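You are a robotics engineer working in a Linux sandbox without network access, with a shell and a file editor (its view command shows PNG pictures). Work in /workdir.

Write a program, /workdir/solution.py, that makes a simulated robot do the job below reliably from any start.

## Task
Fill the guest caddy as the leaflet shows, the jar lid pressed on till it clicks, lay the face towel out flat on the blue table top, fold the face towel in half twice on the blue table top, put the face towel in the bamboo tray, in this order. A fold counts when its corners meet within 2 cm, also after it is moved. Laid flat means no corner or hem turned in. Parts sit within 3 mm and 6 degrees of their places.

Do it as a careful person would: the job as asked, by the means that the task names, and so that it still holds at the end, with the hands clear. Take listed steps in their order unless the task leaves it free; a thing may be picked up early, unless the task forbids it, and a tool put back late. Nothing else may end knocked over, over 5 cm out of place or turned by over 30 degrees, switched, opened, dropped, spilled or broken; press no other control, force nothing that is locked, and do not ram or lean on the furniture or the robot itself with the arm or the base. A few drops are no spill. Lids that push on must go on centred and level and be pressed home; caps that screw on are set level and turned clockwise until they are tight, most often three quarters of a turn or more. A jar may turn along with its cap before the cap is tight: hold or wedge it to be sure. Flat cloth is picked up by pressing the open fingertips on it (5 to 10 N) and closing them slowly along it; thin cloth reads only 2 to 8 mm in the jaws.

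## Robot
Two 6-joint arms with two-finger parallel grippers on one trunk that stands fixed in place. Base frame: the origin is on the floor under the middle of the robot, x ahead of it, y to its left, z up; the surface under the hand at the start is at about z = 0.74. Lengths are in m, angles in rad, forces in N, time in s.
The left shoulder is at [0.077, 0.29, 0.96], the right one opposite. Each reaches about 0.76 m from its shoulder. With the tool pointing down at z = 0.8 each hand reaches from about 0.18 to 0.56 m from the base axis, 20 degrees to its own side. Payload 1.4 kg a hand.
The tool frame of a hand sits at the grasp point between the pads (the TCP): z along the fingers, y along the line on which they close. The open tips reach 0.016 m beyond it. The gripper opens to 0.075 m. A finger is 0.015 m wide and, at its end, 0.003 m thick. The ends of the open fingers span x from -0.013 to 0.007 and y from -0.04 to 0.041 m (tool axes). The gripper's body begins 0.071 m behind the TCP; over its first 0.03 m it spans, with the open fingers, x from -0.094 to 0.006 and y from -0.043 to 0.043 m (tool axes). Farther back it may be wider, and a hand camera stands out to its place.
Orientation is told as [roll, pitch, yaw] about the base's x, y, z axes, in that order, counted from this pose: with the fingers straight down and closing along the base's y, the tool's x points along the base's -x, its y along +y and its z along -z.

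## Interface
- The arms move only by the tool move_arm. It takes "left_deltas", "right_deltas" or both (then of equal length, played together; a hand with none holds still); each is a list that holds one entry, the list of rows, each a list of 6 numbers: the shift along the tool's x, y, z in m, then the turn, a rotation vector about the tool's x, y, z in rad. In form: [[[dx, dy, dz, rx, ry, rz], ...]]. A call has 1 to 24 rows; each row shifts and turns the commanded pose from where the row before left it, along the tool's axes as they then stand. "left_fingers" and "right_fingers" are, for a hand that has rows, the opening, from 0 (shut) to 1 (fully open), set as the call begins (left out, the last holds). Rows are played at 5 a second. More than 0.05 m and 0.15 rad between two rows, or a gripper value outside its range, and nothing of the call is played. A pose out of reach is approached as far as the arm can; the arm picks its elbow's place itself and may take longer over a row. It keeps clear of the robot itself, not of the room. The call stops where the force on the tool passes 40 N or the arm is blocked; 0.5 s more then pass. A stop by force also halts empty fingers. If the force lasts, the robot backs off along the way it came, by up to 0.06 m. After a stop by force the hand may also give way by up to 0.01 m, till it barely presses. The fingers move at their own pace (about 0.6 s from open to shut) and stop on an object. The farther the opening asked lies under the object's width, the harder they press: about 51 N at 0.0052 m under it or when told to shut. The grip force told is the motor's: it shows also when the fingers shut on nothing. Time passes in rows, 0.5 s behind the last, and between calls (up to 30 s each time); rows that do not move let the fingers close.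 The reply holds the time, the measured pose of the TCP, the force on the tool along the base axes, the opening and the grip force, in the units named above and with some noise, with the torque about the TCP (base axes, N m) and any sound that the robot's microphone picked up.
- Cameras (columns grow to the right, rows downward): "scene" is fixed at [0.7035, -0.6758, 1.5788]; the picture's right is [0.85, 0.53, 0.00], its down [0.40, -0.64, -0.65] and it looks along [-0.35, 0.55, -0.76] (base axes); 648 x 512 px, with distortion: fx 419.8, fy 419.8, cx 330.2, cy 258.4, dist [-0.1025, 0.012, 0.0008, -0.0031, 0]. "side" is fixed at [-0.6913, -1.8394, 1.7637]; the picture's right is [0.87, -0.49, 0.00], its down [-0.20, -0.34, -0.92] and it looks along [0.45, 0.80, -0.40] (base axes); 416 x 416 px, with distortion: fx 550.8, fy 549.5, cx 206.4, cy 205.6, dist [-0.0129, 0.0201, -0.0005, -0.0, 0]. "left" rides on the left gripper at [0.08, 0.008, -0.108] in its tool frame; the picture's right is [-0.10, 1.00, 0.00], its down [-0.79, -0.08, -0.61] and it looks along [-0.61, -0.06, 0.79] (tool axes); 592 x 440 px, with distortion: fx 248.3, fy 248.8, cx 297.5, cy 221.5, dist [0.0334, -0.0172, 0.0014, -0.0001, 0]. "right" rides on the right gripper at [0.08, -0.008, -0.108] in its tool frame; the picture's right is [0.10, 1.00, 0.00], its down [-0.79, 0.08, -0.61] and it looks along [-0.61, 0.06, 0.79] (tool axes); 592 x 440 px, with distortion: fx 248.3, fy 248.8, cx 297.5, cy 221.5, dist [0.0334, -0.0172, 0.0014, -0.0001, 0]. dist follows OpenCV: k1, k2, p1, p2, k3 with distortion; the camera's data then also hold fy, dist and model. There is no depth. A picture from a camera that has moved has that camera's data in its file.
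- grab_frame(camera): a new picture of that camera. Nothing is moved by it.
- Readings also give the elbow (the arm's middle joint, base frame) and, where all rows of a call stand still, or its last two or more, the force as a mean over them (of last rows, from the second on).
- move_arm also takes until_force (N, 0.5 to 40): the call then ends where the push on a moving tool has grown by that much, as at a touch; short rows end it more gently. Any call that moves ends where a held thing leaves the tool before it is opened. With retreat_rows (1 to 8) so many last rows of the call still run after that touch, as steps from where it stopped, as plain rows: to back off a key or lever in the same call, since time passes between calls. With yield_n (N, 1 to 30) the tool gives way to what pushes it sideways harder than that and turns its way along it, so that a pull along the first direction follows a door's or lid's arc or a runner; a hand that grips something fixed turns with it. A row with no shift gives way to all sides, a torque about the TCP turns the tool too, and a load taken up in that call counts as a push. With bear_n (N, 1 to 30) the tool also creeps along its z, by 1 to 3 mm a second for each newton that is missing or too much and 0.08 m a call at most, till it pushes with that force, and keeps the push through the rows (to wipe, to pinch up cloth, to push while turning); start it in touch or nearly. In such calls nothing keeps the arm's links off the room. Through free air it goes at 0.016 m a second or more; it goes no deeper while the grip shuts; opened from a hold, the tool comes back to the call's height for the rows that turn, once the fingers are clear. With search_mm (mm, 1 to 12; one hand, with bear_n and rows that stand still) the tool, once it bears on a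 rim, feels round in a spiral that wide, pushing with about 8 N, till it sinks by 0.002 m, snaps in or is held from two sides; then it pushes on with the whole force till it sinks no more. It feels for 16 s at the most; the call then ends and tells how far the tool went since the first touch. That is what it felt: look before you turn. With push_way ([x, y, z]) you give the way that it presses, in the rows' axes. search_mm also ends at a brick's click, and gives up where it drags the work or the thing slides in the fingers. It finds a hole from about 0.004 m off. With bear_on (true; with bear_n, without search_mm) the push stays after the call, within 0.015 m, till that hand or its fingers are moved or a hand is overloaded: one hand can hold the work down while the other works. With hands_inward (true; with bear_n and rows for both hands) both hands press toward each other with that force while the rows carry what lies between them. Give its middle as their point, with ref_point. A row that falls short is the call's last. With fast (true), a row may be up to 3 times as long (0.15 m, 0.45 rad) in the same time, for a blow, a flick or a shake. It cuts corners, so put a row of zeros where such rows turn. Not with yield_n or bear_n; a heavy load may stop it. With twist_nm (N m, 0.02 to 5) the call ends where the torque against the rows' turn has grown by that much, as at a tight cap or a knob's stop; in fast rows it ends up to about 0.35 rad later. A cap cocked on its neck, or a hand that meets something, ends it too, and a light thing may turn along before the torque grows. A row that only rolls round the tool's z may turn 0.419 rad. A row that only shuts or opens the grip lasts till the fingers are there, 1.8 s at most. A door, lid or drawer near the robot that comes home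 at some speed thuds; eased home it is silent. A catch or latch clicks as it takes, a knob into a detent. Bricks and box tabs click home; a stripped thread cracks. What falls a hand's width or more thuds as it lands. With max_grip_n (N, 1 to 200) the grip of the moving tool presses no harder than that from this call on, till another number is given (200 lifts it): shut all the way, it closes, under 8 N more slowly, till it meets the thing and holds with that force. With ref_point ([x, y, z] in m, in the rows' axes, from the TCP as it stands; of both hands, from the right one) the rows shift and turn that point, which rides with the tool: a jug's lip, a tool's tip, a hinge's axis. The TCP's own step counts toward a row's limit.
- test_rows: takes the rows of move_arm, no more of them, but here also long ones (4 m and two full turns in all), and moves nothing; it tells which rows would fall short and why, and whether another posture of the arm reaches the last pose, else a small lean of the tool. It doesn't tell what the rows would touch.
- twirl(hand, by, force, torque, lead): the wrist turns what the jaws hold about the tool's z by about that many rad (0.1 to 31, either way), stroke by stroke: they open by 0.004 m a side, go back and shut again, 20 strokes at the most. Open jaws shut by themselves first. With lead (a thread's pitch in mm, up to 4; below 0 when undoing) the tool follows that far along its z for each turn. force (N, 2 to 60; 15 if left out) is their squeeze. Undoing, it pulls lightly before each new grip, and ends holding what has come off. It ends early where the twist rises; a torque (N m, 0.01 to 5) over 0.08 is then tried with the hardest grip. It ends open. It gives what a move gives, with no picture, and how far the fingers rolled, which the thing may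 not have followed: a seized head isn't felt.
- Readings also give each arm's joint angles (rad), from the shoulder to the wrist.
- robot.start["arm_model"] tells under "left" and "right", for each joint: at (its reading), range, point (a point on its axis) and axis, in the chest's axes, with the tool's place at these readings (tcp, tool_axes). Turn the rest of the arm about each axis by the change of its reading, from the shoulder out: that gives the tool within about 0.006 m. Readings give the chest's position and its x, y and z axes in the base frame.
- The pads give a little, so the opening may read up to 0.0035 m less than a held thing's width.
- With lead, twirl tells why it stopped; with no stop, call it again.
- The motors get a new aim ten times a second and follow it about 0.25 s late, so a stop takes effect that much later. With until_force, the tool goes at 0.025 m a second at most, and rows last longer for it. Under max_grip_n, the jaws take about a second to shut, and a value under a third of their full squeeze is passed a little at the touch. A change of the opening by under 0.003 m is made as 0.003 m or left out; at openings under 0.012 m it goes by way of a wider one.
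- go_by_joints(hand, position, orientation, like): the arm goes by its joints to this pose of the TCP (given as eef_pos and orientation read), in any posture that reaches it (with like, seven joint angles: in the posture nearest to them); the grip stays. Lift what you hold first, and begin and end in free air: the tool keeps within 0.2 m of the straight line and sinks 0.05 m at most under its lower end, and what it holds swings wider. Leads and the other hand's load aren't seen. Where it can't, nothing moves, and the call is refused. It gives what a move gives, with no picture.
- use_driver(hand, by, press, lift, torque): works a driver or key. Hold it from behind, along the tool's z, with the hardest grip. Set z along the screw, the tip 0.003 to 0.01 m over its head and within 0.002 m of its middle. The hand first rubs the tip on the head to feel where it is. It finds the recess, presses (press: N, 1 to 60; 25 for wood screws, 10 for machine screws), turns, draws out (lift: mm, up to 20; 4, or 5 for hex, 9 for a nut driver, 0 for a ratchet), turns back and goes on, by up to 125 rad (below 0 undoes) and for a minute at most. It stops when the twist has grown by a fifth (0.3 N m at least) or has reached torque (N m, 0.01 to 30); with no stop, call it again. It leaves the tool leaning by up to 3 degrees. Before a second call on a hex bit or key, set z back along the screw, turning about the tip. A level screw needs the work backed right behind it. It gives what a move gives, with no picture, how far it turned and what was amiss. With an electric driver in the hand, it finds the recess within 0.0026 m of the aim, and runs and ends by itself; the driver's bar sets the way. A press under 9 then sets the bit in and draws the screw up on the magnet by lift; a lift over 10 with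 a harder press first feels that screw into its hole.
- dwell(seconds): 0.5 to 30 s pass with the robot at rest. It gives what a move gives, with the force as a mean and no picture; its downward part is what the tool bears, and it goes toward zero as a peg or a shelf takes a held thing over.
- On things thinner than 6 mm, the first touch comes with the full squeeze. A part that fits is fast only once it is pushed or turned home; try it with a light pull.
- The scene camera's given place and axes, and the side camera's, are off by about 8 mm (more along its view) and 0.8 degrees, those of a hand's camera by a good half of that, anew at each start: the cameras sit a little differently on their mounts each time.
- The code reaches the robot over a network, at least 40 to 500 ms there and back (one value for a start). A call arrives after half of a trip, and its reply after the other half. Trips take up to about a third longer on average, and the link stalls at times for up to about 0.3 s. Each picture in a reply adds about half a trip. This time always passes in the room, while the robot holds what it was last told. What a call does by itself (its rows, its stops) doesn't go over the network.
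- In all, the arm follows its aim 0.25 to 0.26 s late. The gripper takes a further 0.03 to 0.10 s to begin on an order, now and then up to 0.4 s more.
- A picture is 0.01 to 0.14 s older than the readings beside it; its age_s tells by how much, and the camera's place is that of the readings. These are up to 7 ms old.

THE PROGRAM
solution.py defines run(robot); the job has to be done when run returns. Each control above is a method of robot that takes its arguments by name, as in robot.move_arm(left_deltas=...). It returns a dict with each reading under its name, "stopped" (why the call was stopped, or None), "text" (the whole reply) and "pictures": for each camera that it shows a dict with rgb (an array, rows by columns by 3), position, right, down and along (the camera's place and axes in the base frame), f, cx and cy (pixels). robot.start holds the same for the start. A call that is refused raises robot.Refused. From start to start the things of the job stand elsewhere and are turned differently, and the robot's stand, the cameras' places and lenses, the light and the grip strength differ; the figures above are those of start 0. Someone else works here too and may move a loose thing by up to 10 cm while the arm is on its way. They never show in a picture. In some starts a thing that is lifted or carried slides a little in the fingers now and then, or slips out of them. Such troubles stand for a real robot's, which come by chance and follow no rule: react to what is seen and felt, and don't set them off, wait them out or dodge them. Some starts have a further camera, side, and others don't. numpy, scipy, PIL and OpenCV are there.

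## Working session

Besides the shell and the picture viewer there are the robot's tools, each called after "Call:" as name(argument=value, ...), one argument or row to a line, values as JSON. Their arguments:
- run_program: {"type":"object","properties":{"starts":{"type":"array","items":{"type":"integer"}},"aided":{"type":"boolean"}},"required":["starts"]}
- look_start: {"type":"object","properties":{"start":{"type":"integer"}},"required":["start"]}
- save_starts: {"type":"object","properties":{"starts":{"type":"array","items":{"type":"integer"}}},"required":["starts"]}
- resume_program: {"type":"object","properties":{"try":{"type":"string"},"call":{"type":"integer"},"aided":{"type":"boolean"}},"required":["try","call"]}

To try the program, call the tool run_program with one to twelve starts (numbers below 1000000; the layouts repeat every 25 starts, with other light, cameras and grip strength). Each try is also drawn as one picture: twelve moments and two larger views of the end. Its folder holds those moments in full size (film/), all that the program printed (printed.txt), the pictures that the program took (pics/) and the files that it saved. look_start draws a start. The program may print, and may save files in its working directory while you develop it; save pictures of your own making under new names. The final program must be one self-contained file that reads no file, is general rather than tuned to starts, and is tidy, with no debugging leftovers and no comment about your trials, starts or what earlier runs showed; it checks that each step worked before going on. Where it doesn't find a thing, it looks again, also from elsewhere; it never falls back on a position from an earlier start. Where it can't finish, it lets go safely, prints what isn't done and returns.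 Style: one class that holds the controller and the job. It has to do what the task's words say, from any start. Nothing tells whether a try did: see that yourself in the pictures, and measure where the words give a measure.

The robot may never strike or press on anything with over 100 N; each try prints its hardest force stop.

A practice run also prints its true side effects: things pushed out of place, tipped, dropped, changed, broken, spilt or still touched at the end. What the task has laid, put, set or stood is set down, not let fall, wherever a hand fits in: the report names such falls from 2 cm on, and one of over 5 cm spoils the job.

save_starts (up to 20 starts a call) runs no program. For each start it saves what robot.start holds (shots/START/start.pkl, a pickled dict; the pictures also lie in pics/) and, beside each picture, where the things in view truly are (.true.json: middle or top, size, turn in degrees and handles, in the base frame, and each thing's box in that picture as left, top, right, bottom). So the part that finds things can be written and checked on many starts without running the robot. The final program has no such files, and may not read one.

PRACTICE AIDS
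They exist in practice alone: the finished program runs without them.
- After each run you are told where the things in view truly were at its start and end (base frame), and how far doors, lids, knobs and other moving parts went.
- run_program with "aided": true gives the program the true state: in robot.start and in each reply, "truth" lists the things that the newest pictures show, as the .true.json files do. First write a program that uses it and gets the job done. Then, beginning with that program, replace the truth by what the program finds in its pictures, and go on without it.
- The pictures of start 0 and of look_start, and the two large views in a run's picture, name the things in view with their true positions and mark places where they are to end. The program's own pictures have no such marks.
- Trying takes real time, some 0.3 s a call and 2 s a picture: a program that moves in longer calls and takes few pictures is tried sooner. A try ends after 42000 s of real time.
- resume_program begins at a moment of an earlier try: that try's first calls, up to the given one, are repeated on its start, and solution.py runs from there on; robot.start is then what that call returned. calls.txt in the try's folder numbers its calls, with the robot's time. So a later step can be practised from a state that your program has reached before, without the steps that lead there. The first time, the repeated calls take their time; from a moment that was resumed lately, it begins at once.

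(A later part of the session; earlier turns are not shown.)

Call:
resume_program(
  try="056_start301",
  call=88,
  aided=true,
)

```text
start 301: the program ran to its end; ended at 192 s after 24 calls; force stops 0; side effects: none; picture: runs/059_start301/film.png
truly, at the start (base frame, m): tooth mug middle [0.414, 0.314, 0.782], turned -97.0 degrees; balm jar middle [0.301, 0.327, 0.767], turned -106.0 degrees; soap dish middle [0.385, 0.088, 0.753], turned -152.0 degrees; lotion bottle middle [0.445, 0.168, 0.784], turned -90.0 degrees; guest soap middle [0.39, 0.394, 0.751], turned -112.0 degrees; jar lid middle [0.341, 0.194, 0.747], turned -49.0 degrees; face towel middle [0.511, -0.2, 0.762], its own corners [[0.58, -0.107, 0.743], [0.553, -0.245, 0.743], [0.546, -0.296, 0.744], [0.394, -0.121, 0.749]], 31% lying open; blue table top top [0.63, -0.12, 0.74], turned -90.0 degrees; bamboo tray top [0.455, -0.47, 0.745], turned -90.0 degrees; guest caddy middle [0.53, 0.19, 0.751], turned -90.0 degrees; bamboo tray middle [0.455, -0.47, 0.751], turned -90.0 degrees
truly, at the end (base frame, m): tooth mug middle [0.414, 0.314, 0.782], turned -97.0 degrees; balm jar middle [0.301, 0.327, 0.767], turned -106.0 degrees; soap dish middle [0.385, 0.088, 0.753], turned -152.0 degrees; lotion bottle middle [0.445, 0.168, 0.784], turned -90.0 degrees; guest soap middle [0.39, 0.394, 0.751], turned -112.0 degrees; jar lid middle [0.341, 0.194, 0.747], turned -49.0 degrees; face towel middle [0.385, -0.258, 0.752], its own corners [[0.41, -0.351, 0.77], [0.425, -0.347, 0.749], [0.423, -0.346, 0.743], [0.419, -0.338, 0.761]], 27% lying open; blue table top top [0.63, -0.12, 0.74], turned -90.0 degrees; bamboo tray top [0.455, -0.47, 0.745], turned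 -90.0 degrees; bamboo tray middle [0.455, -0.47, 0.751], turned -90.0 degrees; guest caddy middle [0.53, 0.19, 0.751], turned -90.0 degrees
```

```bash
cd /workdir && cat > dev/last.sh <<'E'
#!/bin/bash
cd /workdir; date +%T; d=$(ls -dt runs/* | head -1); echo $d; grep -vE 'settle|grip|near right' $d/log.txt | sed 's/, /,/g' | cut -c1-150
E
chmod +x dev/last.sh; dev/last.sh
```

```text
13:26:12
runs/059_start301
[90 0] start    w 24 f [0,-3,7,8] o [0,-2,-19,5] z [3,9,25,25] tip [79,62,202] j 74.8 F [4.0,-1.0,-1.0]
[90 0] corner [2,-16]
[95 174] down     w 25 f [0,-3,7,8] o [0,-2,-19,6] z [3,9,25,26] tip [52,44,18] j 0.0 F [0.0,0.0,2.0]
[97 177] stroke   w 14 f [7,4,18,15] o [-46,-45,-49,-43] z [3,9,35,29] tip [51,-18,18] j 0.0 F [3.0,1.0,-1.0]
[99 179] free     w 14 f [6,4,18,13] o [-45,-45,-49,-44] z [3,9,34,30] tip [52,-22,51] j 0.0 F [2.0,0.0,-2.0]
[106 186] down     w 14 f [7,4,18,13] o [-45,-45,-49,-45] z [3,9,34,30] tip [88,14,17] j 0.0 F [0.0,0.0,2.0]
[108 188] stroke   w 15 f [20,18,33,26] o [-31,-31,-36,-24] z [3,9,31,21] tip [87,56,17] j 0.0 F [-0.0,-1.0,2.0]
[110 190] free     w 16 f [20,18,32,25] o [-31,-32,-38,-24] z [3,9,30,21] tip [86,58,49] j 0.0 F [-0.0,-1.0,-3.0]
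```

```bash
cd /workdir/dev && rm -rf src_057 && cp -r ../src src_057 && cat ed.py && cat ../src/57_plan.py | sed -n 1,138p
```

```text
def edit(p,*pairs):
    p='/workdir/'+p; s=open(p).read()
    for pr in pairs:
        if len(pr)==2:
            assert s.count(pr[0])>=1,(p,pr[0]); s=s.replace(*pr)
        else:
            a=s.index(pr[0]); b=s.index(pr[1],a+1) if pr[1] else len(s); s=s[:a]+pr[2]+s[b:]
    open(p,'w').write(s)

    # ------------------------------------------------------------------------ choosing poses

    def solids(self, *but):
        return [solid_of(name, thing) for name, thing in self.things.items()
                if name not in but and name not in self.held] + [self.leaflet] * bool(self.leaflet)

    def reaches(self, hand, *poses, opening=OPENING):
        """Whether the arm takes these poses with something to spare."""
        arm = self.true_arm(hand)
        for p, axes in poses:
            if norm(p - 0.22 * axes[:, 2] - arm.points[1]) > 0.56:
                return False
            q, miss = reach(arm, p, axes, 0.08)
            if (miss > 5e-4 or body_gap(self.arms[hand], q, opening) < 0.0
                    or inverse(arm, p + 0.012 * unit(p - arm.points[1]), axes, q, 0.08)[1] > 5e-4):
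                return False
        return True

    def room(self, hand, pose, opening, rise, solids):
        """The gap that a hand keeps on its way down to a pose; -1 where it cannot get there."""
        poses = [raised(pose, height) for height in {0.0, rise / 2, rise}]
        least = min(gaps(hand_points(*pose, opening), solids).min() for pose in poses)
        return least if least > 0 and self.reaches(hand, *poses, opening=opening) else -1.0

    def apart(self, poses, opening=OPENING):
        return arms_gap(self.arms, {hand: reach(self.true_arm(hand), *poses[hand])[0]
                                    for hand in HANDS}, opening)

    def bearing(self, hand, p):
        return heading(at(p, 0.0) - self.arms[hand].points[0])

    def lifted(self, hand, pose, level):
        """The pose raised to a level, and drawn in or out as far as the arm needs for that."""
        p, axes = pose
        inward = unit(at(self.arms[hand].points[0] - p, 0.0))
        for pull in sorted(np.arange(-0.08, 0.2, 0.02), key=abs):
            high = at(p, max(p[2], level)) + pull * inward, axes
            if self.reaches(hand, high):
                return high
        return pose

    def leeway(self, paths, opening):
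        """By how much moving hands keep farther from things than they should; below 0 if not."""
        routes = self.routes(paths, 0.02)
        arms = {hand: self.true_arm(hand) for hand in HANDS}
        angles, solids, table = {hand: self.angles(hand) for hand in HANDS}, self.solids(), []
        solids += [self.heap] * bool(self.heap) + [TOP] * bool(self.held)
        for stage in zip(*routes.values()):
            angles.update(zip(routes, stage))
            row = [[arms_gap(self.arms, angles, opening) + 0.01]]
            for hand in routes:
                p, axes, joints, _ = forward(arms[hand], angles[hand])
                points = [hand_points(p, axes, opening)] + [
                    (np.vstack(SHAPES[name].bodies) @ grip.axes.T + grip.p) @ axes.T + p
                    for name, grip in self.held.items() if grip.hand == hand]
                row += [[body_gap(self.arms[hand], angles[hand], opening) + 0.01],
                        gaps(np.vstack(points), solids), gaps(joints[3:], solids) - 0.04]
            table.append(np.concatenate(row))
        wanted = np.minimum(0.02, np.minimum(table[0], table[-1]) - 0.004)
        return (np.array(table) - wanted).min()

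    def ways(self, goals):
        """Paths to the goals, the lowest first; a part is rather carried round things than over."""
        yield {hand: [goal] for hand, goal in goals.items()}
        if self.held and list(goals) == ["left"]:
            (p, axes), (end, end_axes) = self.pose("left"), goals["left"]
            aside = at(turned_left(unit((end - p)[:2])), 0.0)
            for shift, share in product((0.0, 0.05, -0.05, 0.1, -0.1), (0.7, 0.5, 0.3, 0.0)):
                spot = p + share * (end - p) + shift * aside
                turned = rot(share * rotvec(end_axes @ axes.T)) @ axes
                via = [(at(spot, z), turned) for z in (p[2], max(p[2], end[2]))]
                if spot[0] > self.near_edge() + 0.03 and self.reaches("left", *via):
                    yield {"left": [*via, goals["left"]]}
        for level in np.arange(0.8, 1.01, 0.02) if self.held else (0.82, 0.86, 0.9, 0.95, 1.0):
            yield {hand: [self.lifted(hand, pose, level) for pose in (self.pose(hand), goal)] + [goal]
                   for hand, goal in goals.items()}

    def near_edge(self):
        return max(self.table_front or 0.0, STAND.half[0] - 0.02)

    def travel(self, goals, opening=None):
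        """Takes hands to their poses by the lowest way that is clear."""
        fingers = None if opening is None else dict.fromkeys(goals, opening)
        width = opening or max(self.reading[hand + "_opening"] for hand in goals)
        for _ in range(2):
            ways = []
            for paths in self.ways(goals):
                ways.append((self.leeway(paths, width), paths))
                if ways[-1][0] >= 0:
                    break
            leeway, paths = max(ways, key=lambda way: way[0])
            if leeway < -0.012 and len(goals) > 1:
                self.park("left")
                self.travel({"right": goals["right"]}, opening)
                return self.travel({"left": goals["left"]}, opening)
            if leeway < -0.012:
                raise Trouble("no clear way for the " + " and ".join(goals) + " hand")
            stop = self.move(paths, 0.02 if self.held else 0.035, fingers=fingers)
            if not stop or all(norm(self.pose(hand)[0] - goals[hand][0]) < 0.012 for hand in goals):
                return
            if "out of reach" not in stop:
                break
        raise Trouble(stop)

    def vantage(self, hand, points):
        """A pose from which the hand's camera shows most of the points, steeply and from near."""
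        place, camera = self.cameras[hand]
        shoulder = self.arms[hand].points[0]
        facing, poses, costs = self.bearing(hand, points.mean(0)), [], []
        spots = np.array([at(shoulder + far * yawed(facing + swing)[:, 0], z) for far, swing, z in product(
            np.arange(0.2, 0.56, 0.04), (-0.6, -0.3, 0.0, 0.3, 0.6), (0.92, 0.96, 1.0, 1.04, 1.08))])
        for yaw, pitch in product(np.arange(-1.6, 1.61, 0.4), (-0.15, 0.0, 0.15, 0.3, 0.45)):
            axes = tool_axes(facing + yaw, pitch)
            eyes = spots + axes @ place
            rays = points - eyes[:, None]
            x, y, depth = np.moveaxis(rays @ axes @ camera.T, -1, 0)
            x, y = np.abs(x) / np.maximum(depth, 0.01), y / np.maximum(depth, 0.01)
            shown = (x < 1.1) & (np.abs(y) < 0.82) & ((y < -0.15) | (x > np.minimum(0.55 + 0.75 * y, 0.8)))
            cost = 3 * (1 - shown.mean(1)) + (norm(rays[..., :2]) / -rays[..., 2]).mean(1) \
                + norm(rays).mean(1)
            poses += [(spot, axes) for spot in spots]
            costs += list(np.where(eyes[:, 0] > STAND.half[0] + 0.01, cost, np.inf))
        return next(poses[i] for i in np.argsort(costs)
                    if self.room(hand, poses[i], OPENING, 0.0, self.solids()) > 0.025)

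    def rest_pose(self, hand):
        return np.array([0.29, SIDE[hand] * 0.42, 0.99]), tool_axes(SIDE[hand] * 0.3, 0.05)

    def park(self, *hands):
        """Takes empty hands out to their own sides."""
        goals = {hand: self.rest_pose(hand) for hand in hands
                 if norm(self.pose(hand)[0] - self.rest_pose(hand)[0]) > 0.03}
        if goals:
            if arms_gap(self.arms, {hand: self.angles(hand) for hand in HANDS}, OPENING) < 0.025:
                self.move({hand: [self.lifted(hand, (p + [0.0, SIDE[hand] * 0.03, 0.02], axes), 0.0)]
                           for hand in HANDS for p, axes in [self.pose(hand)]}, step=0.015)
            self.travel(goals, OPENING)
```

```bash
cd /workdir/dev && python - <<'E'
from ed import edit
edit('src/70_towel.py',
("    def neaten(self", "    def lift_folded(", '''    def tray_ways(self):
        """The ways ahead and to the left along the tray's rims."""
        ahead = yawed(wrap(heading(self.things["tray"].axes[:, 0]), np.pi / 2))[:2, 0]
        return ahead, turned_left(ahead)

    def stroke(self, quarter, tips):
        """Sets open fingers on the folded towel at the first of the tips and leads them along the
        others, turning it square to the tray on the way to the second."""
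        ways = [leftwards(quarter)] + [self.tray_ways()[1]] * len(tips)
        spots = [self.spot("right", [], tip, heading(way) - np.pi / 2, but=["tray"])
                 for tip, way in zip(tips, ways)]
        if None in spots:
            raise Trouble("no way to stroke the towel")
        poses = [pose_of(spot) for spot in spots]
        self.park("left")
        self.travel({"right": raised(poses[0], 0.045)}, PINCH)
        stop = self.go("right", *poses, raised(poses[-1], 0.025), raised(poses[-1], 0.045), step=0.01)
        if stop:
            raise Trouble(stop)

    def square_up(self, quarter):
        """Evens the layers of the folded towel against the outside of the tray, and slides it back
        till a finger fits in between.  Gives its corners."""
        tray, (ahead, left), middle = self.things["tray"].p[:2], self.tray_ways(), quarter.mean(0)
        width, depth = norm(quarter[[0, 2]] - quarter[1] + quarter[3] - quarter[[2, 0]]) / 2
        flush = (tray + np.clip((middle - tray) @ ahead, -0.05, 0.0) * ahead
                 + (SHAPES["tray"].size[1] + width / 2) * left)
        self.stroke(quarter, [at(middle - 0.02 * turned_left(leftwards(quarter)), TABLE + FIRM)] + [
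            at(flush + 0.02 * ahead + shift * left, TABLE + height) for shift, height in (
                (0.006, FIRM), (0.006, LIGHT), (-NUDGE, LIGHT), (-NUDGE, FIRM), (0.035 - NUDGE, FIRM))])
        return flush + 0.03 * left + SQUARE * [depth, width] @ [ahead, left]

    def tuck_in(self, stored):
        """Evens the layers of the towel in the tray against the rims at their free corner."""
        tray, (ahead, left) = self.things["tray"].p[:2], self.tray_ways()
        self.stroke(stored, [at(xy, TABLE + LIGHT + 0.005) for xy in (
            stored.mean(0), tray - 0.022 * (ahead + left), tray - 0.022 * (ahead + left)
            - NUDGE * (ahead + 0.5 * left))])

    def mismatch(self, corners, i, level):
        """How far the layers of the folded towel end apart at the corner where they are free."""
        corner = corners_of(corners)[i]
        spot = self.spot("right", [corner], at(corners.mean(0), level),
                         heading(corners[i + 1] - corners[i]) - np.pi / 2, but=["tray"])
        if spot is None:
            raise Trouble("no way to look at the towel's corners")
        view = self.sight({"right": spot}, partial(square_corner, z=level + 0.002), OPENING)
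        return norm(top_corner(view, spot.corners[0], level + 0.009) - spot.corners[0].xy)

'''),
("        self.neaten(quarter, 2, QUARTER.level)\n",""),
("""            self.find(["tray"], [hand])
        bite""","""            self.find(["tray"], [hand])
        quarter = self.square_up(quarter)
        if self.mismatch(quarter, 2, QUARTER.level) > MISMATCH:
            raise Trouble("the towel's corners do not meet")
        bite"""),
("""        tray, hanging = self.things["tray"], 0.15 - bite
        ahead = yawed(wrap(heading(tray.axes[:, 0]), np.pi / 2))[:2, 0]
        end = tray.p[:2] + (bite - 0.084) * ahead + (beside - 0.074) * turned_left(ahead)
""","""        tray, (ahead, left), hanging = self.things["tray"].p[:2], self.tray_ways(), 0.15 - bite
        end = tray + (bite - 0.084) * ahead + (beside - 0.074) * left
"""),
("        return tray.p[:2] + 0.085 * np.array([[-1, 1], [-1, -1], [1, -1], [1, 1]])","        return tray + 0.17 * SQUARE"),
("square = TOWEL / 2 * np.array([[-1, 1], [-1, -1], [1, -1], [1, 1]])","square = TOWEL * SQUARE"),
("""                    if lie is STORED:
                        return self.neaten(corners, 1, lie.level)
                    points = steps[done](corners, square)
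                    done, tries = done + 1, 0
                    continue
""","""                    if lie is not STORED:
                        points = steps[done](corners, square)
                        done, tries = done + 1, 0
                    elif self.mismatch(corners, 1, lie.level) > MISMATCH:
                        self.tuck_in(corners)
                    else:
                        return
                    continue
"""),
("+ 0.023 * left, TABLE","+ 0.017 * left, TABLE"),
("at(middle + inset * inward, CLOTH),","at(middle + inset * inward + 0.002 * away, CLOTH),"),
)
edit('src/35_cloth.py',
("EDGE = ","""FIRM = 0.005            # how high fingers aim on the folded towel to slide it as a whole
LIGHT = 0.017           # the same to take it along only till it meets something
NUDGE = 0.03            # how far they go on then, which evens its layers
MISMATCH = 0.017        # how far apart those layers may be seen to end
SQUARE = np.array([[-0.5, 0.5], [-0.5, -0.5], [0.5, -0.5], [0.5, 0.5]])   # from the near left corner
EDGE = """),
("0.013, 0.018, 0.014,","0.013, 0.012, 0.014,"),
("0.025, 0.03, 0.018,","0.025, 0.022, 0.018,"))
E
python - <<'E'
import re
s=open('/workdir/dev/x27r.py').read()
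s=s.replace("def main(robot):","""def mis(J, q, i, level):
    r = J.mismatch(q, i, level); log('MISMATCH', im(r)); stack(J, 'seen')
_go = GuestCaddyJob.go
def go(J, hand, *poses, **k):
    if inspect.stack()[1].function == 'stroke' and SPLIT[0]:
        for a, b in SPLIT[0]: _go(J, hand, *poses[a:b], **k); stack(J, 'p%s' % b)
    else: return _go(J, hand, *poses, **k)
GuestCaddyJob.go = go; SPLIT = [None]
_scoop = GuestCaddyJob.scoop
def scoop(J, *a):
    try: r = _scoop(J, *a); log('bite', im(r @ AX.T)); return r
    finally: stack(J, 'scoop')
GuestCaddyJob.scoop = scoop
def main(robot):""")
open('/workdir/dev/x27r.py','w').write(s)
E
grep -n "def turned_left" -A3 ../src/10_geom.py; grep -n "def pose_of" -A3 ../src/*.py
```

```text
63:def turned_left(xy):
64-    return np.stack([-xy[..., 1], xy[..., 0]], -1)
65-
66-
../src/37_body.py:118:def pose_of(spot):
../src/37_body.py-119-    return tip_at(spot.tip, tool_axes(*spot.attitude))
../src/37_body.py-120-
../src/37_body.py-121-
```

```bash
cd /workdir/dev && python rs2.py 056_start301 88 x27r.py 'DO="""
global MISMATCH
MISMATCH=1.0
SPLIT[0]=[(0,2),(2,4),(4,6),(6,None)]
_m=GuestCaddyJob.mismatch
def m(J,*a,_m=_m):
    r=_m(J,*a); log("MISMATCH",im(r)); stack(J,"seen"); return r
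GuestCaddyJob.mismatch=m
GuestCaddyJob.lift_folded=functools.partialmethod(GuestCaddyJob.lift_folded,opening=.056,roll=.27,depth=.036)
p=J.put_in_tray(q,None)
AX[:]=[0,1],[1,0]; ORDER[1]=J.things["tray"].p[:2]-.1; stack(J,"tray")
q=quadrangle(J.see_towel(p,STORED.level)).corners; J.mismatch(q,1,STORED.level)
SPLIT[0]=[(0,2),(2,3),(3,None)]
J.tuck_in(q); q=quadrangle(J.see_towel(p,STORED.level)).corners; J.mismatch(q,1,STORED.level)
"""' && sed -i 's/^    exec(DO)/    exec(DO, globals(), dict(J=J, q=q))/' ../solution.py x27r.py
```

```text
(no output)
```

Call:
resume_program(
  try="056_start301",
  call=88,
  aided=true,
)

```text
start 301: the program ran to its end; ended at 188 s after 24 calls; force stops 0; side effects: none; picture: runs/060_start301/film.png
truly, at the start (base frame, m): tooth mug middle [0.414, 0.314, 0.782], turned -97.0 degrees; balm jar middle [0.301, 0.327, 0.767], turned -106.0 degrees; soap dish middle [0.385, 0.088, 0.753], turned -152.0 degrees; lotion bottle middle [0.445, 0.168, 0.784], turned -90.0 degrees; guest soap middle [0.39, 0.394, 0.751], turned -112.0 degrees; jar lid middle [0.341, 0.194, 0.747], turned -49.0 degrees; face towel middle [0.511, -0.2, 0.762], its own corners [[0.58, -0.107, 0.743], [0.553, -0.245, 0.743], [0.546, -0.296, 0.744], [0.394, -0.121, 0.749]], 31% lying open; blue table top top [0.63, -0.12, 0.74], turned -90.0 degrees; bamboo tray top [0.455, -0.47, 0.745], turned -90.0 degrees; guest caddy middle [0.53, 0.19, 0.751], turned -90.0 degrees; bamboo tray middle [0.455, -0.47, 0.751], turned -90.0 degrees
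truly, at the end (base frame, m): tooth mug middle [0.414, 0.314, 0.782], turned -97.0 degrees; balm jar middle [0.301, 0.327, 0.767], turned -106.0 degrees; soap dish middle [0.385, 0.088, 0.753], turned -152.0 degrees; lotion bottle middle [0.445, 0.168, 0.784], turned -90.0 degrees; guest soap middle [0.39, 0.394, 0.751], turned -112.0 degrees; jar lid middle [0.341, 0.194, 0.747], turned -49.0 degrees; face towel middle [0.402, -0.297, 0.752], its own corners [[0.465, -0.365, 0.77], [0.477, -0.363, 0.749], [0.474, -0.362, 0.743], [0.466, -0.352, 0.772]], 26% lying open; blue table top top [0.63, -0.12, 0.74], turned -90.0 degrees; bamboo tray top [0.456, -0.476, 0.745], turned -90.0 degrees; bamboo tray middle [0.456, -0.476, 0.751], turned -90.0 degrees; guest caddy middle [0.53, 0.19, 0.751], turned -90.0 degrees
oo close to the tray's rim")
<run_path>.Trouble: the towel is too close to the tray's rim
```

```bash
cd /workdir && dev/last.sh
```

```text
13:33:44
runs/060_start301
[90 0] start    w 24 f [0,-3,7,8] o [0,-2,-19,5] z [3,9,25,25] tip [79,62,202] j 74.8 F [4.0,-1.0,-1.0]
[90 0] corner [2,-16]
[90 0] STEP tray 
[95 175] p2       w 26 f [-27,-30,-21,-18] o [-20,-20,-39,-14] z [3,9,25,26] tip [34,34,14] j 41.1 F [-4.0,2.0,6.0]
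[97 177] p4       w 14 f [-32,-33,-24,-21] o [-43,-42,-45,-36] z [3,9,30,49] tip [26,-1,18] j 41.1 F [3.0,2.0,1.0]
[99 179] p6       w 17 f [-32,-35,-24,-21] o [-42,-44,-47,-35] z [3,9,31,38] tip [27,16,13] j 41.1 F [-0.0,-3.0,6.0]
[101 181] pNone    w 16 f [-33,-36,-24,-23] o [-40,-41,-44,-31] z [3,9,30,32] tip [28,28,48] j 41.1 F [0.0,-2.0,-1.0]
[105 184] MISMATCH 20
[106 184] seen     w 16 f [-33,-36,-24,-23] o [-40,-41,-44,-31] z [3,9,30,32] tip [-19,-37,58] j 75.1 F [0.0,-0.0,1.0]
[111 187] scoop    w 16 f [-33,-36,-24,-23] o [-40,-41,-44,-31] z [3,9,30,32] tip [-21,-37,59] j 75.1 F [6.0,-1.0,-1.0]
[111 187] TROUBLE tray the towel is too close to the tray's rim
[112 187] tray.end [[465,-365,770],[477,-363,749],[474,-362,743],[466,-352,772]] open 0.26 near [9,3,3,13] wide 16 [74.5,75.1] []
[112 187] Traceback (most recent call last):
  File "solution.py",line 2581,in run
    main(tap)
    ~~~~^^^^^
  File "solution.py",line 2770,in main
    exec(DO,globals(),dict(J=J,q=q))
    ~~~~^^^^^^^^^^^^^^^^^^^^^^^^^^^^^^^
  File "<string>",line 10,in <module>
  File "solution.py",line 2673,in g
    try: return f(J,*a,**k)
                ~^^^^^^^^^^^^
  File "solution.py",line 2462,in put_in_tray
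    bite,beside,pitch = self.lift_folded(quarter)
                          ~~~~~~~~~~~~~~~~^^^^^^^^^
  File "solution.py",line 2446,in lift_folded
    bite,beside = self.scoop(spot,left,4,opening,depth,*more) @ np.array([left,turned_left(left)]).T
                   ~~~~~~~~~~^^^^^^^^^^^^^^^^^^^^^^^^^^^^^^^^^^^^^^
  File "solution.py",line 2763,in scoop
    try: r = _scoop(J,*a); log('bite',im(r @ AX.T)); return r
             ~~~~~~^^^^^^^
  File "solution.py",line 2681,in g
    r = f(J,*a,**k); STEP[1] += 1
  File "solution.py",line 2130,in scoop
    self.press_on({hand: (p,axes)},opening,7.0,thickness + 0.004)
    ~~~~~~~~~~~~~^^^^^^^^^^^^^^^^^^^^^^^^^^^^^^^^^^^^^^^^^^^^^^^^^^^^
  File "solution.py",line 2083,in press_on
    raise Trouble("the towel is too close to the tray's rim")
<run_path>.Trouble: the towel is too close to the tray's rim
```

```bash
cd /workdir/dev && python - <<'E'
from ed import edit
edit('src/70_towel.py',
("Sets open fingers on the folded","Sets shut fingers on the folded"),
("heading(way) - np.pi / 2, but=[\"tray\"])\n                 for tip","heading(way) - np.pi / 2, opening=0.0, but=[\"tray\"])\n                 for tip"),
("raised(poses[0], 0.045)}, PINCH)","raised(poses[0], 0.045)}, 0.0)"),
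("            at(flush + 0.02 * ahead + shift * left","        return flush + 0.03 * left","""            at(flush + far * ahead + aside * left, TABLE + height) for far, aside, height in (
                (0.02, 0.0, FIRM), (0.02, 0.0, LIGHT), (0.02, -NUDGE, LIGHT), (0.02, -NUDGE, 0.04),
                (0.0, 0.0, 0.04), (0.0, 0.0, FIRM), (0.0, 0.042, FIRM))])
"""))
edit('src/35_cloth.py',("FIRM = 0.005","FIRM = 0.007"))
E
sed -n '/def travel/,/fingers = /p' ../src/57_plan.py | tail -1; cat > do1.txt <<'E'
global MISMATCH
MISMATCH=1.0
SPLIT[0]=[(0,2),(2,4),(4,7),(7,8),(8,None)]
_m=GuestCaddyJob.mismatch
def m(J,*a,_m=_m):
    r=_m(J,*a); log("MISMATCH",im(r)); stack(J,"seen"); return r
GuestCaddyJob.mismatch=m
GuestCaddyJob.lift_folded=functools.partialmethod(GuestCaddyJob.lift_folded,opening=.056,roll=.27,depth=.036)
p=J.put_in_tray(q,None)
AX[:]=[0,1],[1,0]; ORDER[1]=J.things["tray"].p[:2]-.1; stack(J,"tray")
q=quadrangle(J.see_towel(p,STORED.level)).corners; J.mismatch(q,1,STORED.level)
SPLIT[0]=[(0,2),(2,3),(3,None)]
J.tuck_in(q); q=quadrangle(J.see_towel(p,STORED.level)).corners; J.mismatch(q,1,STORED.level)
E
cat > rr.sh <<'E'
#!/bin/bash
cd /workdir/dev; python rs2.py ${2:-056_start301} ${3:-88} x27r.py "DO='''$(cat $1)'''"; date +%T
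E
chmod +x rr.sh; sed -i 's/cut -c1-150/grep -vE "^  " | cut -c1-150/' last.sh; ./rr.sh do1.txt
```

```text
        fingers = None if opening is None else dict.fromkeys(goals, opening)
13:34:11
```

Call:
resume_program(
  try="056_start301",
  call=88,
  aided=true,
)

```text
start 301: the program ran to its end; ended at 250 s after 60 calls; force stops 0; side effects: none; picture: runs/061_start301/film.png
truly, at the start (base frame, m): tooth mug middle [0.414, 0.314, 0.782], turned -97.0 degrees; balm jar middle [0.301, 0.327, 0.767], turned -106.0 degrees; soap dish middle [0.385, 0.088, 0.753], turned -152.0 degrees; lotion bottle middle [0.445, 0.168, 0.784], turned -90.0 degrees; guest soap middle [0.39, 0.394, 0.751], turned -112.0 degrees; jar lid middle [0.341, 0.194, 0.747], turned -49.0 degrees; face towel middle [0.511, -0.2, 0.762], its own corners [[0.58, -0.107, 0.743], [0.553, -0.245, 0.743], [0.546, -0.296, 0.744], [0.394, -0.121, 0.749]], 31% lying open; blue table top top [0.63, -0.12, 0.74], turned -90.0 degrees; bamboo tray top [0.455, -0.47, 0.745], turned -90.0 degrees; guest caddy middle [0.53, 0.19, 0.751], turned -90.0 degrees; bamboo tray middle [0.455, -0.47, 0.751], turned -90.0 degrees
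truly, at the end (base frame, m): tooth mug middle [0.414, 0.314, 0.782], turned -97.0 degrees; balm jar middle [0.301, 0.327, 0.767], turned -106.0 degrees; soap dish middle [0.385, 0.088, 0.753], turned -152.0 degrees; lotion bottle middle [0.445, 0.168, 0.784], turned -90.0 degrees; guest soap middle [0.39, 0.394, 0.751], turned -112.0 degrees; jar lid middle [0.341, 0.194, 0.747], turned -49.0 degrees; face towel middle [0.42, -0.495, 0.76], its own corners [[0.357, -0.531, 0.756], [0.373, -0.541, 0.748], [0.4, -0.567, 0.763], [0.339, -0.542, 0.766]], 25% lying open; blue table top top [0.63, -0.12, 0.74], turned -90.0 degrees; bamboo tray top [0.455, -0.47, 0.745], turned -90.0 degrees; bamboo tray middle [0.455, -0.47, 0.751], turned -90.0 degrees; guest caddy middle [0.53, 0.19, 0.751], turned -90.0 degrees
```

```bash
cd /workdir && dev/last.sh
```

```text
13:39:36
runs/061_start301
[90 0] start    w 24 f [0,-3,7,8] o [0,-2,-19,5] z [3,9,25,25] tip [79,62,202] j 74.8 F [4.0,-1.0,-1.0]
[90 0] corner [2,-16]
[90 0] STEP tray 
[95 175] p2       w 19 f [-24,-27,-17,-16] o [-30,-31,-43,-24] z [3,9,29,25] tip [31,28,14] j 0.0 F [-1.0,2.0,3.0]
[97 177] p4       w 13 f [-26,-28,-16,-19] o [-35,-38,-42,-34] z [3,8,30,21] tip [22,-2,19] j 0.0 F [-0.0,2.0,0.0]
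[99 180] p7       w 15 f [-25,-28,-15,-19] o [-34,-37,-43,-33] z [3,8,31,23] tip [45,21,13] j 0.0 F [-1.0,-1.0,5.0]
[101 182] p8       w 17 f [-20,-23,-11,-15] o [-14,-15,-26,-10] z [3,9,26,21] tip [48,61,13] j 0.0 F [-1.0,-3.0,5.0]
[103 184] pNone    w 19 f [-20,-23,-11,-16] o [-14,-15,-28,-10] z [3,9,24,21] tip [54,64,50] j 0.0 F [1.0,0.0,-2.0]
[105 185] MISMATCH 16
[106 185] seen     w 19 f [-20,-23,-11,-16] o [-14,-15,-28,-10] z [3,9,24,21] tip [-19,-3,55] j 74.8 F [-8.0,1.0,1.0]
[114 195] tray.s1 [[449,-320,783],[453,-328,758],[446,-328,750],[441,-317,787]] open 0.24 near [9,7,7,9] wide 16 [74.5,8.2] [[414,-310,753]]
[114 195] bite [62,28]
[115 195] scoop    w 16 f [0,-7,-2,6] o [-10,-9,-2,0] z [10,18,43,47] tip [33,4,13] j 8.2 F [4.0,-2.0,4.0]
[117 199] tray.c2 [[446,-230,945],[455,-233,926],[449,-233,917],[438,-227,948]] open 0.13 near [4,6,4,9] wide 18 [74.5,7.5] []
[119 204] tray.c3 [[522,-514,943],[522,-526,922],[428,-564,749],[524,-510,945]] open 0.2 near [4,12,101,4] wide 110 [74.5,6.1] []
[121 208] tray.c4 [[389,-513,796],[392,-525,772],[416,-567,751],[391,-509,799]] open 0.28 near [4,12,48,4] wide 63 [74.5,6.1] [[404,-486,768]]
[124 212] tray.end [[370,-523,756],[386,-528,748],[415,-567,751],[377,-522,764]] open 0.3 near [7,11,49,7] wide 63 [74.5,30.3] []
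[125 212] tray     w 63 f [4,43,48,49] o [62,33,17,24] z [11,8,16,24] tip [87,2,89] j 30.3 F [1.0,1.0,-3.0]
[131 223] look [[370,-523,756],[386,-528,748],[415,-567,751],[377,-522,764]] open 0.3 near [7,11,49,7] wide 63 [74.5,74.8] []
[131 223] see_towel neat [] seen 1.00 area 0.0264 [[396,-383],[373,-552],[540,-573],[555,-418]] sides [170,169,156,163] missing [11,28,7,11] misfit 24
[133 227] MISMATCH 44
[134 227] seen     w 63 f [4,43,48,49] o [62,33,17,24] z [11,8,16,24] tip [28,33,60] j 74.8 F [-5.0,6.0,0.0]
[138 239] p2       w 63 f [4,29,40,34] o [56,14,4,2] z [12,8,16,25] tip [77,82,23] j 0.0 F [8.0,-2.0,-1.0]
[140 240] p3       w 72 f [4,30,40,29] o [47,20,4,-20] z [23,8,16,33] tip [63,53,23] j 0.0 F [6.0,-2.0,-0.0]
[142 242] pNone    w 66 f [4,30,40,29] o [47,20,4,-14] z [23,8,16,26] tip [62,47,65] j 0.0 F [-1.0,2.0,-3.0]
[145 245] look [[357,-531,756],[373,-541,748],[400,-567,763],[339,-542,766]] open 0.25 near [19,19,37,21] wide 66 [74.5,74.8] []
[145 245] see_towel neat [2] seen 1.00 area 0.0224 [[361,-399],[344,-555],[497,-582],[500,-433]] sides [157,155,149,143] missing [4,10,7,2] misfit 8 r
[147 249] MISMATCH 19
[148 249] seen     w 66 f [4,30,40,29] o [47,20,4,-14] z [23,8,16,26] tip [26,1,59] j 74.8 F [0.0,1.0,2.0]
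```

```bash
cd /workdir/dev && cat > e2.py <<'E'
from t_ev import *
rows=[]
for r in events(*sys.argv[1:]):
    st=r['steps']; k=[x for x in st if x.startswith('s')]
    if not k or wide(r['c0'])>40: continue
    c0=st['n'][0] if 'n' in st else r['c0']
    e=st['end'][0]; j=[st[x][1] for x in st if x[0] in 'sc']
    # axes after the move
    A=r['A']
    if 'tray' in r.get('kind','') or e[:,1].mean()<c0[:,1].mean()-120: A=np.array([[0,1],[1,0]])
    rows.append((float(j[0]),'%-9s'%r['name'],show(c0,r['A'])[:31],'->',show(e,A),'j',' '.join(j[:4]),r['var'][:18],r['bite']))
for x in sorted(rows): print(*x[1:])
E
python e2.py 053 054 055 056 057 2>&1 | cut -c1-170
```

```text
6_182:322 w11 f -6,-10, -6 o -1, -4,  5 z -> w51 f -3, -5,  0 o 51, 39, 40 z  9, 19, 34 j 7.6 6.0 6.3 (0.052,0.45,0.026) [21, 59]
6_315:286 w14 f -3,-10, -2 o -3, -7,  4 z -> w37 f-21,-22,-21 o 31, 19, 26 z  4,  3, 22 j 7.6 7.2 7.2 (0.054,0.43,0.034) [23, 50]
6_306:497 w15 f  1,-13, -2 o -5, -5,  5 z -> w63 f 38, 23, 25 o-51,-55,-51 z  5, 12, 18 j 7.7 7.4 6.0 6.2 (0.052,0.45,0.026) [22, 56]
6_189:585 w29 f -6,-10,  0 o  5, -8, 19 z -> w53 f 41, 40, 51 o-14,-32,-14 z  1,  0, 28 j 7.8 6.1 6.1 (0.054,0.43,0.034) [31, 54]
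6_178:379 w21 f-10,-20,-14 o  0, -4, 16 z -> w26 f-11,-23,-26 o -2, -9,  7 z  9, 12, 25 j 8.0 7.7 7.0 7.0 (0.052,0.45,0.026) [21, 58]
6_182:565 w16 f -6, -3,  0 o  0, -2, 13 z -> w14 f -8, -6,-11 o -9,-13,  0 z  8, 17, 23 j 8.0 7.5 7.5 7.4 (0.052,0.45,0.026) [18, 57]
6_186:300 w19 f  5,  0,  5 o-11,-19,-12 z -> w218 f-72,-80,-80 o-199,-203,-197 z  5, 11, 17 j 8.1 7.5 7.5 7.5 (0.054,0.43,0.034) [30, 56]
6_184:450 w 9 f -6, -6, -7 o  1, -1,  5 z -> w15 f -2, -2, -8 o -8,-15,-11 z 10, 16, 25 j 8.4 8.4 8.4 8.4 (0.054,0.43,0.034) [26, 57]
6_189:235 w21 f -8, -1, -1 o  5, -7, 13 z -> w16 f-11, -7, -6 o -2,-11,  5 z  8, 22, 27 j 8.4 7.8 7.8 7.8 (0.052,0.45,0.026) [24, 55]
6_290:251 w21 f -9, -6,  6 o  3, -2, 14 z -> w145 f 59, 60, 69 o-129,-133,-128 z  5, 11, 18 j 8.4 8.4 8.4 8.4 (0.052,0.45,0.026) [20, 53]
6_331:281 w21 f-12, -9,  4 o -9,-13,  3 z -> w18 f -4, -4,  4 o -9,-12,  5 z 11, 17, 25 j 8.4 7.7 5.8 5.8 (0.052,0.45,0.026) [24, 56]
5_276:202 w24 f -8, -8,-10 o  8,  3, 22 z -> w26 f-10,-14,-22 o  5, -1, 13 z  1, 14, 17 j 8.6 8.4 8.4 8.6 (0.7,0.42,0.0),0.0 [38, 51]
6_290:432 w12 f -4, -5, -2 o -2, -5,  6 z -> w16 f -5, -5, -7 o -7,-10,  6 z 11, 18, 22 j 8.6 8.0 7.8 8.0 (0.052,0.45,0.026) [21, 57]
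6_326:132 w25 f-10, -8,-11 o  6,-10, 14 z -> w24 f-13,-11,-23 o  1,-12,  8 z  5, 13, 19 j 8.6 7.8 7.6 7.6 (0.054,0.43,0.034) [31, 52]
5_276:380 w12 f -5, -3, -1 o  3, -9,  0 z -> w17 f  2,  7,  3 o  3,-13,-13 z 10,  3, 25 j 8.8 6.0 6.0 6.0 (0.0,),0.058,0.42 [36, 57]
3_143:373 w20 f -9, -6, -6 o  4,  2, 20 z -> w11 f -9, -9, -9 o -7, -7,  4 z 10, 16, 26 j 8.9 7.8 7.8 7.9  
5_170:241 w20 f -9,-16,-10 o  7,  0, 17 z -> w18 f -9,-10,-18 o  3,-11,  1 z  1,  1, 21 j 8.9 8.9 8.9 8.5 (0.0,),0.066,0.34 [47, 54]
3_142:499 w36 f -3,-18, 17 o-16,-17, -8 z -> w184 f 32, 12, 12 o-182,-176,-168 z  5,  5, 28 j 9.0 7.0 7.0 7.0  
5_281:219 w31 f -3, -6,  1 o  4,-27, -6 z -> w27 f -5,  0, 14 o  4, 25, 23 z  4, 11, 35 j 9.2 6.3 6.3 6.0 (0.0,),0.058,0.42 [37, 53]
5_172:341 w20 f -9, -7,-12 o  8, -5, 14 z -> w22 f -7, -4,-11 o  2,-19, -3 z  4,  0, 24 j 10.6 8.8 8.8 8.8 (0.0,),0.066,0.34 [52, 54]
5_281:242 w27 f -5,  4, 17 o  5, 25, 22 z -> w22 f -8, -1, 13 o -7, 10,  1 z  2, 11, 36 j 10.7 10.0 10.0 10.0 (0.7,0.42,0.0),0.0 [32, 51]
7_390:402 w29 f -4,-13, -2 o  0, -5, 22 z -> w28 f -2, -9, -1 o  1, -7, 19 z  5, 10, 21 j 74.5 E0.5 
7_390:545 w29 f -1, -6,  3 o  0,-10, 16 z -> w29 f -1, -5,  2 o  1, -5, 22 z  6, 10, 23 j 74.5 D0.5 
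7_365:123 w25 f-12,-21,-22 o  3,-13,  8 z -> w28 f-12,-25,-26 o  6,-10, 11 z  0,  3, 13 j 74.6 D0.5 
7_365:219 w29 f-11,-19,-28 o  0,-11,  7 z -> w22 f -8,-14,-21 o  2,-12,  5 z  1,  2, 17 j 74.6 B0.8 
7_351:359 w22 f -9, -2,  8 o  0,  0, 12 z -> w22 f -9, -2,  8 o  0,  0, 12 z  5, 23, 31 j 74.7 D0.8 
7_381:181 w23 f -1, -8, -3 o -2, -8, 14 z -> w23 f -1, -8, -3 o -2, -8, 14 z  6, 13, 19 j 74.7 C0.5 
7_381:237 w20 f -3, -9, -9 o -2, -7, 13 z -> w20 f -3, -9, -9 o -2, -7, 13 z  5, 21, 18 j 74.7 C0.5 
7_381:288 w20 f -3,-10, -6 o -1, -7, 12 z -> w20 f -3,-10, -6 o -1, -7, 12 z  6, 20, 18 j 74.7 E0.8 
7_381:450 w20 f -1,-11, -5 o  0, -8, 10 z -> w20 f  0, -7, -1 o -2, -8, 10 z  6, 21, 18 j 74.7 D0.8 
7_406:108 w23 f -8,-14,-17 o -4, -3, 16 z -> w23 f -8,-14,-17 o -4, -3, 16 z  9, 37, 34 j 74.7 A0.5 
7_406:225 w18 f -2, -5, -4 o-13,-14,  3 z -> w18 f -2, -5, -4 o-13,-14,  3 z  8, 42, 37 j 74.7 C0.8 
7_406:268 w19 f  0, -3, -1 o-13,-16,  2 z -> w19 f  0, -3, -1 o-13,-16,  2 z  6, 40, 37 j 74.7 A0.5 
7_406:322 w19 f -1, -4, -1 o-13,-16,  2 z -> w35 f -3,  0, -7 o-14,-27,  7 z  2, 31, 28 j 74.7 E0.5 
7_365:151 w28 f-11,-22,-27 o  2,-12,  9 z -> w28 f -8,-20,-26 o  2, -9, 11 z  2,  1, 16 j 74.8 E0.5 
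7_365:412 w37 f -3,  7,-28 o-13,-26,-17 z -> w95 f-14,  3,  7 o 41, 78, 95 z  5,  5,  5 j 74.8 8.6 7.7 6.6 A0.5 [29, 54]
7_426:285 w19 f-12, -9,-12 o  2,  0, 14 z -> w19 f-12, -9,-12 o  2,  0, 14 z  3, 13, 32 j 74.8 C0.5 
7_390:337 w26 f -3,-10,  3 o  3, -4, 18 z -> w31 f -2,-11,  4 o  2, -1, 25 z  5, 10, 22 j 74.9 D0.8 
7_390:470 w28 f -3, -8, -4 o  0, -9, 18 z -> w27 f -1, -3, -1 o  0,-12, 14 z  6, 10, 23 j 74.9 C0.5 
7_401:258 w22 f -7, -5,  5 o  0, -1, 17 z -> w22 f -7, -5,  5 o  0, -1, 17 z  8, 22, 23 j 74.9 D0.8 
7_401:317 w14 f -6,  0,  1 o  0, -6,  6 z -> w14 f -6,  0,  1 o  0, -6,  6 z  9, 32, 30 j 74.9 E0.8 
7_221:434 w38 f -9,-18,-13 o  2, 12, 35 z -> w30 f -8,-17,-25 o -2, -1, 16 z  7, 29, 26 j 75.0  
7_351:425 w22 f -7,-18,-11 o  0,-12,  3 z -> w22 f -7,-18,-11 o  0,-12,  3 z  3, 38, 38 j 75.0 D0.8 
7_351:486 w21 f -7,-18,-11 o  1,-10,  3 z -> w21 f -7,-18,-11 o  1,-10,  3 z  3, 41, 41 j 75.0 C0.5 
7_365:283 w27 f-10,-13,-27 o -1,-16,  0 z -> w26 f-11,-13,-26 o -1,-13, -2 z  2,  2, 18 j 75.0 B0.8 
7_365:344 w26 f-10,-18,-24 o  4, -5, 10 z -> w37 f-13,-24,-22 o  0,-12, 24 z  2,  0, 15 j 75.0 D0.5 
7_381:118 w25 f -4, -9,  0 o -3,-12, 11 z -> w22 f -1, -7, -3 o -2, -8, 14 z  6, 13, 19 j 75.0 E0.5 
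7_381:340 w20 f -3,-10, -5 o -1, -6, 12 z -> w20 f -2,-10, -6 o -1, -8, 10 z  7, 20, 18 j 75.0 C0.5 
7_381:397 w20 f -2,-11, -5 o -1, -7, 11 z -> w20 f -1,-10, -5 o  0, -9, 10 z  7, 20, 18 j 75.0 A0.8 
7_381:501 w20 f  0, -8,  0 o -2, -8, 10 z -> w18 f  0, -7, -2 o -2, -9,  8 z  6, 22, 20 j 75.0 A0.8 
7_406:171 w21 f -4, -5,-11 o-12,-19,  1 z -> w21 f -4, -5,-11 o-12,-19,  1 z  9, 41, 41 j 75.0 C0.5 
7_406:380 w35 f -6, -6, -6 o-13,-26,  9 z -> w34 f -5, -2, -5 o -2,-21, 12 z  7, 42, 35 j 75.0 E0.5 
7_406:410 w34 f -6, -3, -4 o -1,-21, 12 z -> w34 f -6, -3, -4 o -1,-21, 12 z  7, 42, 35 j 75.0 C0.5 
7_406:424 w34 f -6, -3, -4 o -1,-21, 12 z -> w34 f -6, -3, -4 o -1,-21, 12 z  7, 42, 35 j 75.0 C0.8 
7_406:569 w33 f -9,-11, -7 o  4, 10, 32 z -> w34 f-10,-13,-17 o  1,  7, 29 z  5, 10, 17 j 75.0  
7_426:338 w11 f-10, -7, -5 o  4, -2,  1 z -> w11 f-10, -7, -5 o  4, -2,  1 z  7, 16, 43 j 75.1 B0.8 
7_426:360 w11 f -9, -7, -5 o  5, -1,  1 z -> w11 f -9, -7, -5 o  5, -1,  1 z  7, 16, 43 j 75.1 B0.8 
7_426:372 w11 f -9, -7, -5 o  5, -1,  1 z -> w11 f -9, -7, -5 o  5, -1,  1 z  7, 16, 43 j 75.1 D0.5 
7_426:384 w11 f -9, -7, -5 o  5, -1,  1 z -> w11 f -9, -7, -5 o  5, -1,  1 z  7, 16, 43 j 75.1 C0.5 
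7_426:528 w15 f-12, -6,  0 o  4,  0, 13 z -> w15 f-12, -6,  0 o  4,  0, 13 z  6, 10, 35 j 75.1 C0.5 
```

```bash
cd /workdir/dev && python - <<'E'
s=open('x27r.py').read()
s=s.replace("def main(robot):",'''def by_near(J, q, opening, roll, depth, side=0.0, into=None, rise=.8, drag=.02):
    hand, left = 'right', leftwards(q); ahead = -turned_left(left)
    spot = J.edge_spot(q[1], ahead, left, roll, opening); spot.tip = spot.tip + at(side * left, 0)
    bite, beside = J.scoop(spot, ahead, 4, opening, depth, None, rise) @ np.array([ahead, left]).T
    J.carry({hand: [J.tip(hand) + at(far * ahead, height) for far, height in ((0.02, 0.06), (0.07, 0.16 - bite), (0.09, 0.2 - bite))]},
            {hand: np.array([*spot.attitude[:2], 0.22])}, 0.015); stack(J, 'hang')
    hanging, floor = 0.15 - bite, 0.0
    if into is None: end, floor = q[1] + bite * ahead + beside * left, -.005
    else:
        ahead, left = J.tray_ways(); end = into + (bite - 0.084) * ahead + (beside - 0.074) * left
    def lead(stations, roll, step, **options):
        J.carry({hand: [at(end + share * hanging * ahead, TABLE + height + floor) for share, height in stations]},
                {hand: np.array([heading(ahead) - np.pi / 2, spot.attitude[1], roll])}, step, **options)
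    k = 1 + drag / hanging
    lead([(k, hanging + 0.06)], 0.3, 0.02, rest=3); stack(J, 'over')
    lead([(k, hanging + 0.03), (0.87, 0.92 * hanging), (0.38, 0.48 * hanging), (0.13, 0.035), (0.0, 0.027)], 0.5, 0.012); stack(J, 'laid')
    J.let_slip({hand: -(bite + 0.002) * ahead}); stack(J, 'free')
def again(J, q): return quadrangle(J.see_towel(q, QUARTER.level)).corners
def main(robot):''')
open('x27r.py','w').write(s)
E
cat > do2.txt <<'E'
with suppress(Trouble): by_near(J,q,.06,.43,.04)
q=again(J,q)
by_near(J,q,.056,.33,.036,into=J.things["tray"].p[:2])
J.see_towel(J.things["tray"].p[:2]+.17*SQUARE,STORED.level)
E
./rr.sh do2.txt
```

```text
13:40:48
```

Call:
resume_program(
  try="056_start301",
  call=88,
  aided=true,
)

```text
start 301: the program ran to its end; ended at 193 s after 19 calls; force stops 2, the hardest at 40 N; side effects: none; picture: runs/062_start301/film.png
truly, at the start (base frame, m): tooth mug middle [0.414, 0.314, 0.782], turned -97.0 degrees; balm jar middle [0.301, 0.327, 0.767], turned -106.0 degrees; soap dish middle [0.385, 0.088, 0.753], turned -152.0 degrees; lotion bottle middle [0.445, 0.168, 0.784], turned -90.0 degrees; guest soap middle [0.39, 0.394, 0.751], turned -112.0 degrees; jar lid middle [0.341, 0.194, 0.747], turned -49.0 degrees; face towel middle [0.511, -0.2, 0.762], its own corners [[0.58, -0.107, 0.743], [0.553, -0.245, 0.743], [0.546, -0.296, 0.744], [0.394, -0.121, 0.749]], 31% lying open; blue table top top [0.63, -0.12, 0.74], turned -90.0 degrees; bamboo tray top [0.455, -0.47, 0.745], turned -90.0 degrees; guest caddy middle [0.53, 0.19, 0.751], turned -90.0 degrees; bamboo tray middle [0.455, -0.47, 0.751], turned -90.0 degrees
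truly, at the end (base frame, m): tooth mug middle [0.414, 0.314, 0.782], turned -97.0 degrees; balm jar middle [0.301, 0.327, 0.767], turned -106.0 degrees; soap dish middle [0.385, 0.088, 0.753], turned -152.0 degrees; lotion bottle middle [0.445, 0.168, 0.784], turned -90.0 degrees; guest soap middle [0.39, 0.394, 0.751], turned -112.0 degrees; jar lid middle [0.341, 0.194, 0.747], turned -49.0 degrees; face towel middle [0.366, -0.251, 0.752], its own corners [[0.412, -0.343, 0.765], [0.426, -0.329, 0.749], [0.424, -0.327, 0.743], [0.417, -0.319, 0.765]], 27% lying open; blue table top top [0.63, -0.12, 0.74], turned -90.0 degrees; bamboo tray top [0.455, -0.47, 0.745], turned -90.0 degrees; bamboo tray middle [0.455, -0.47, 0.751], turned -90.0 degrees; guest caddy middle [0.53, 0.19, 0.751], turned -90.0 degrees
t 40 N (the readings are from after the stop); the commanded pose is now the measured one
```

```bash
cd /workdir && dev/last.sh
```

```text
13:42:26
runs/062_start301
[90 0] start    w 24 f [0,-3,7,8] o [0,-2,-19,5] z [3,9,25,25] tip [79,62,202] j 74.8 F [4.0,-1.0,-1.0]
[90 0] corner [2,-16]
[94 175] STOP stopped in row 6 (right hand): the force on the tool passed its limit at 40 N (the readings are from after the stop); the commanded pose
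[95 175] scoop    w 24 f [0,-3,7,8] o [0,-2,-19,5] z [3,9,25,25] tip [131,34,14] j 60.2 F [-0.0,0.0,2.0]
[98 178] look [[437,-336,765],[450,-320,749],[447,-318,743],[440,-312,765]] open 0.27 near [21,4,4,9] wide 24 [74.5,75.1] []
[98 178] see_towel neat [2,3] seen 1.00 area 0.0225 [[314,-168],[298,-310],[442,-334],[467,-178]] sides [143,146,158,154] missing [6,2,2,5] misfit 4 r
[104 189] STOP stopped in row 2 (right hand): the force on the tool passed its limit at 40 N (the readings are from after the stop); the commanded pos
[107 193] scoop    w 25 f [22,19,31,30] o [-12,-14,-29,-5] z [3,9,25,25] tip [191,37,68] j 44.9 F [-0.0,0.0,-3.0]
[107 193] Traceback (most recent call last):
<run_path>.Trouble: stopped in row 2 (right hand): the force on the tool passed its limit at 40 N (the readings are from after the stop); the commande
```

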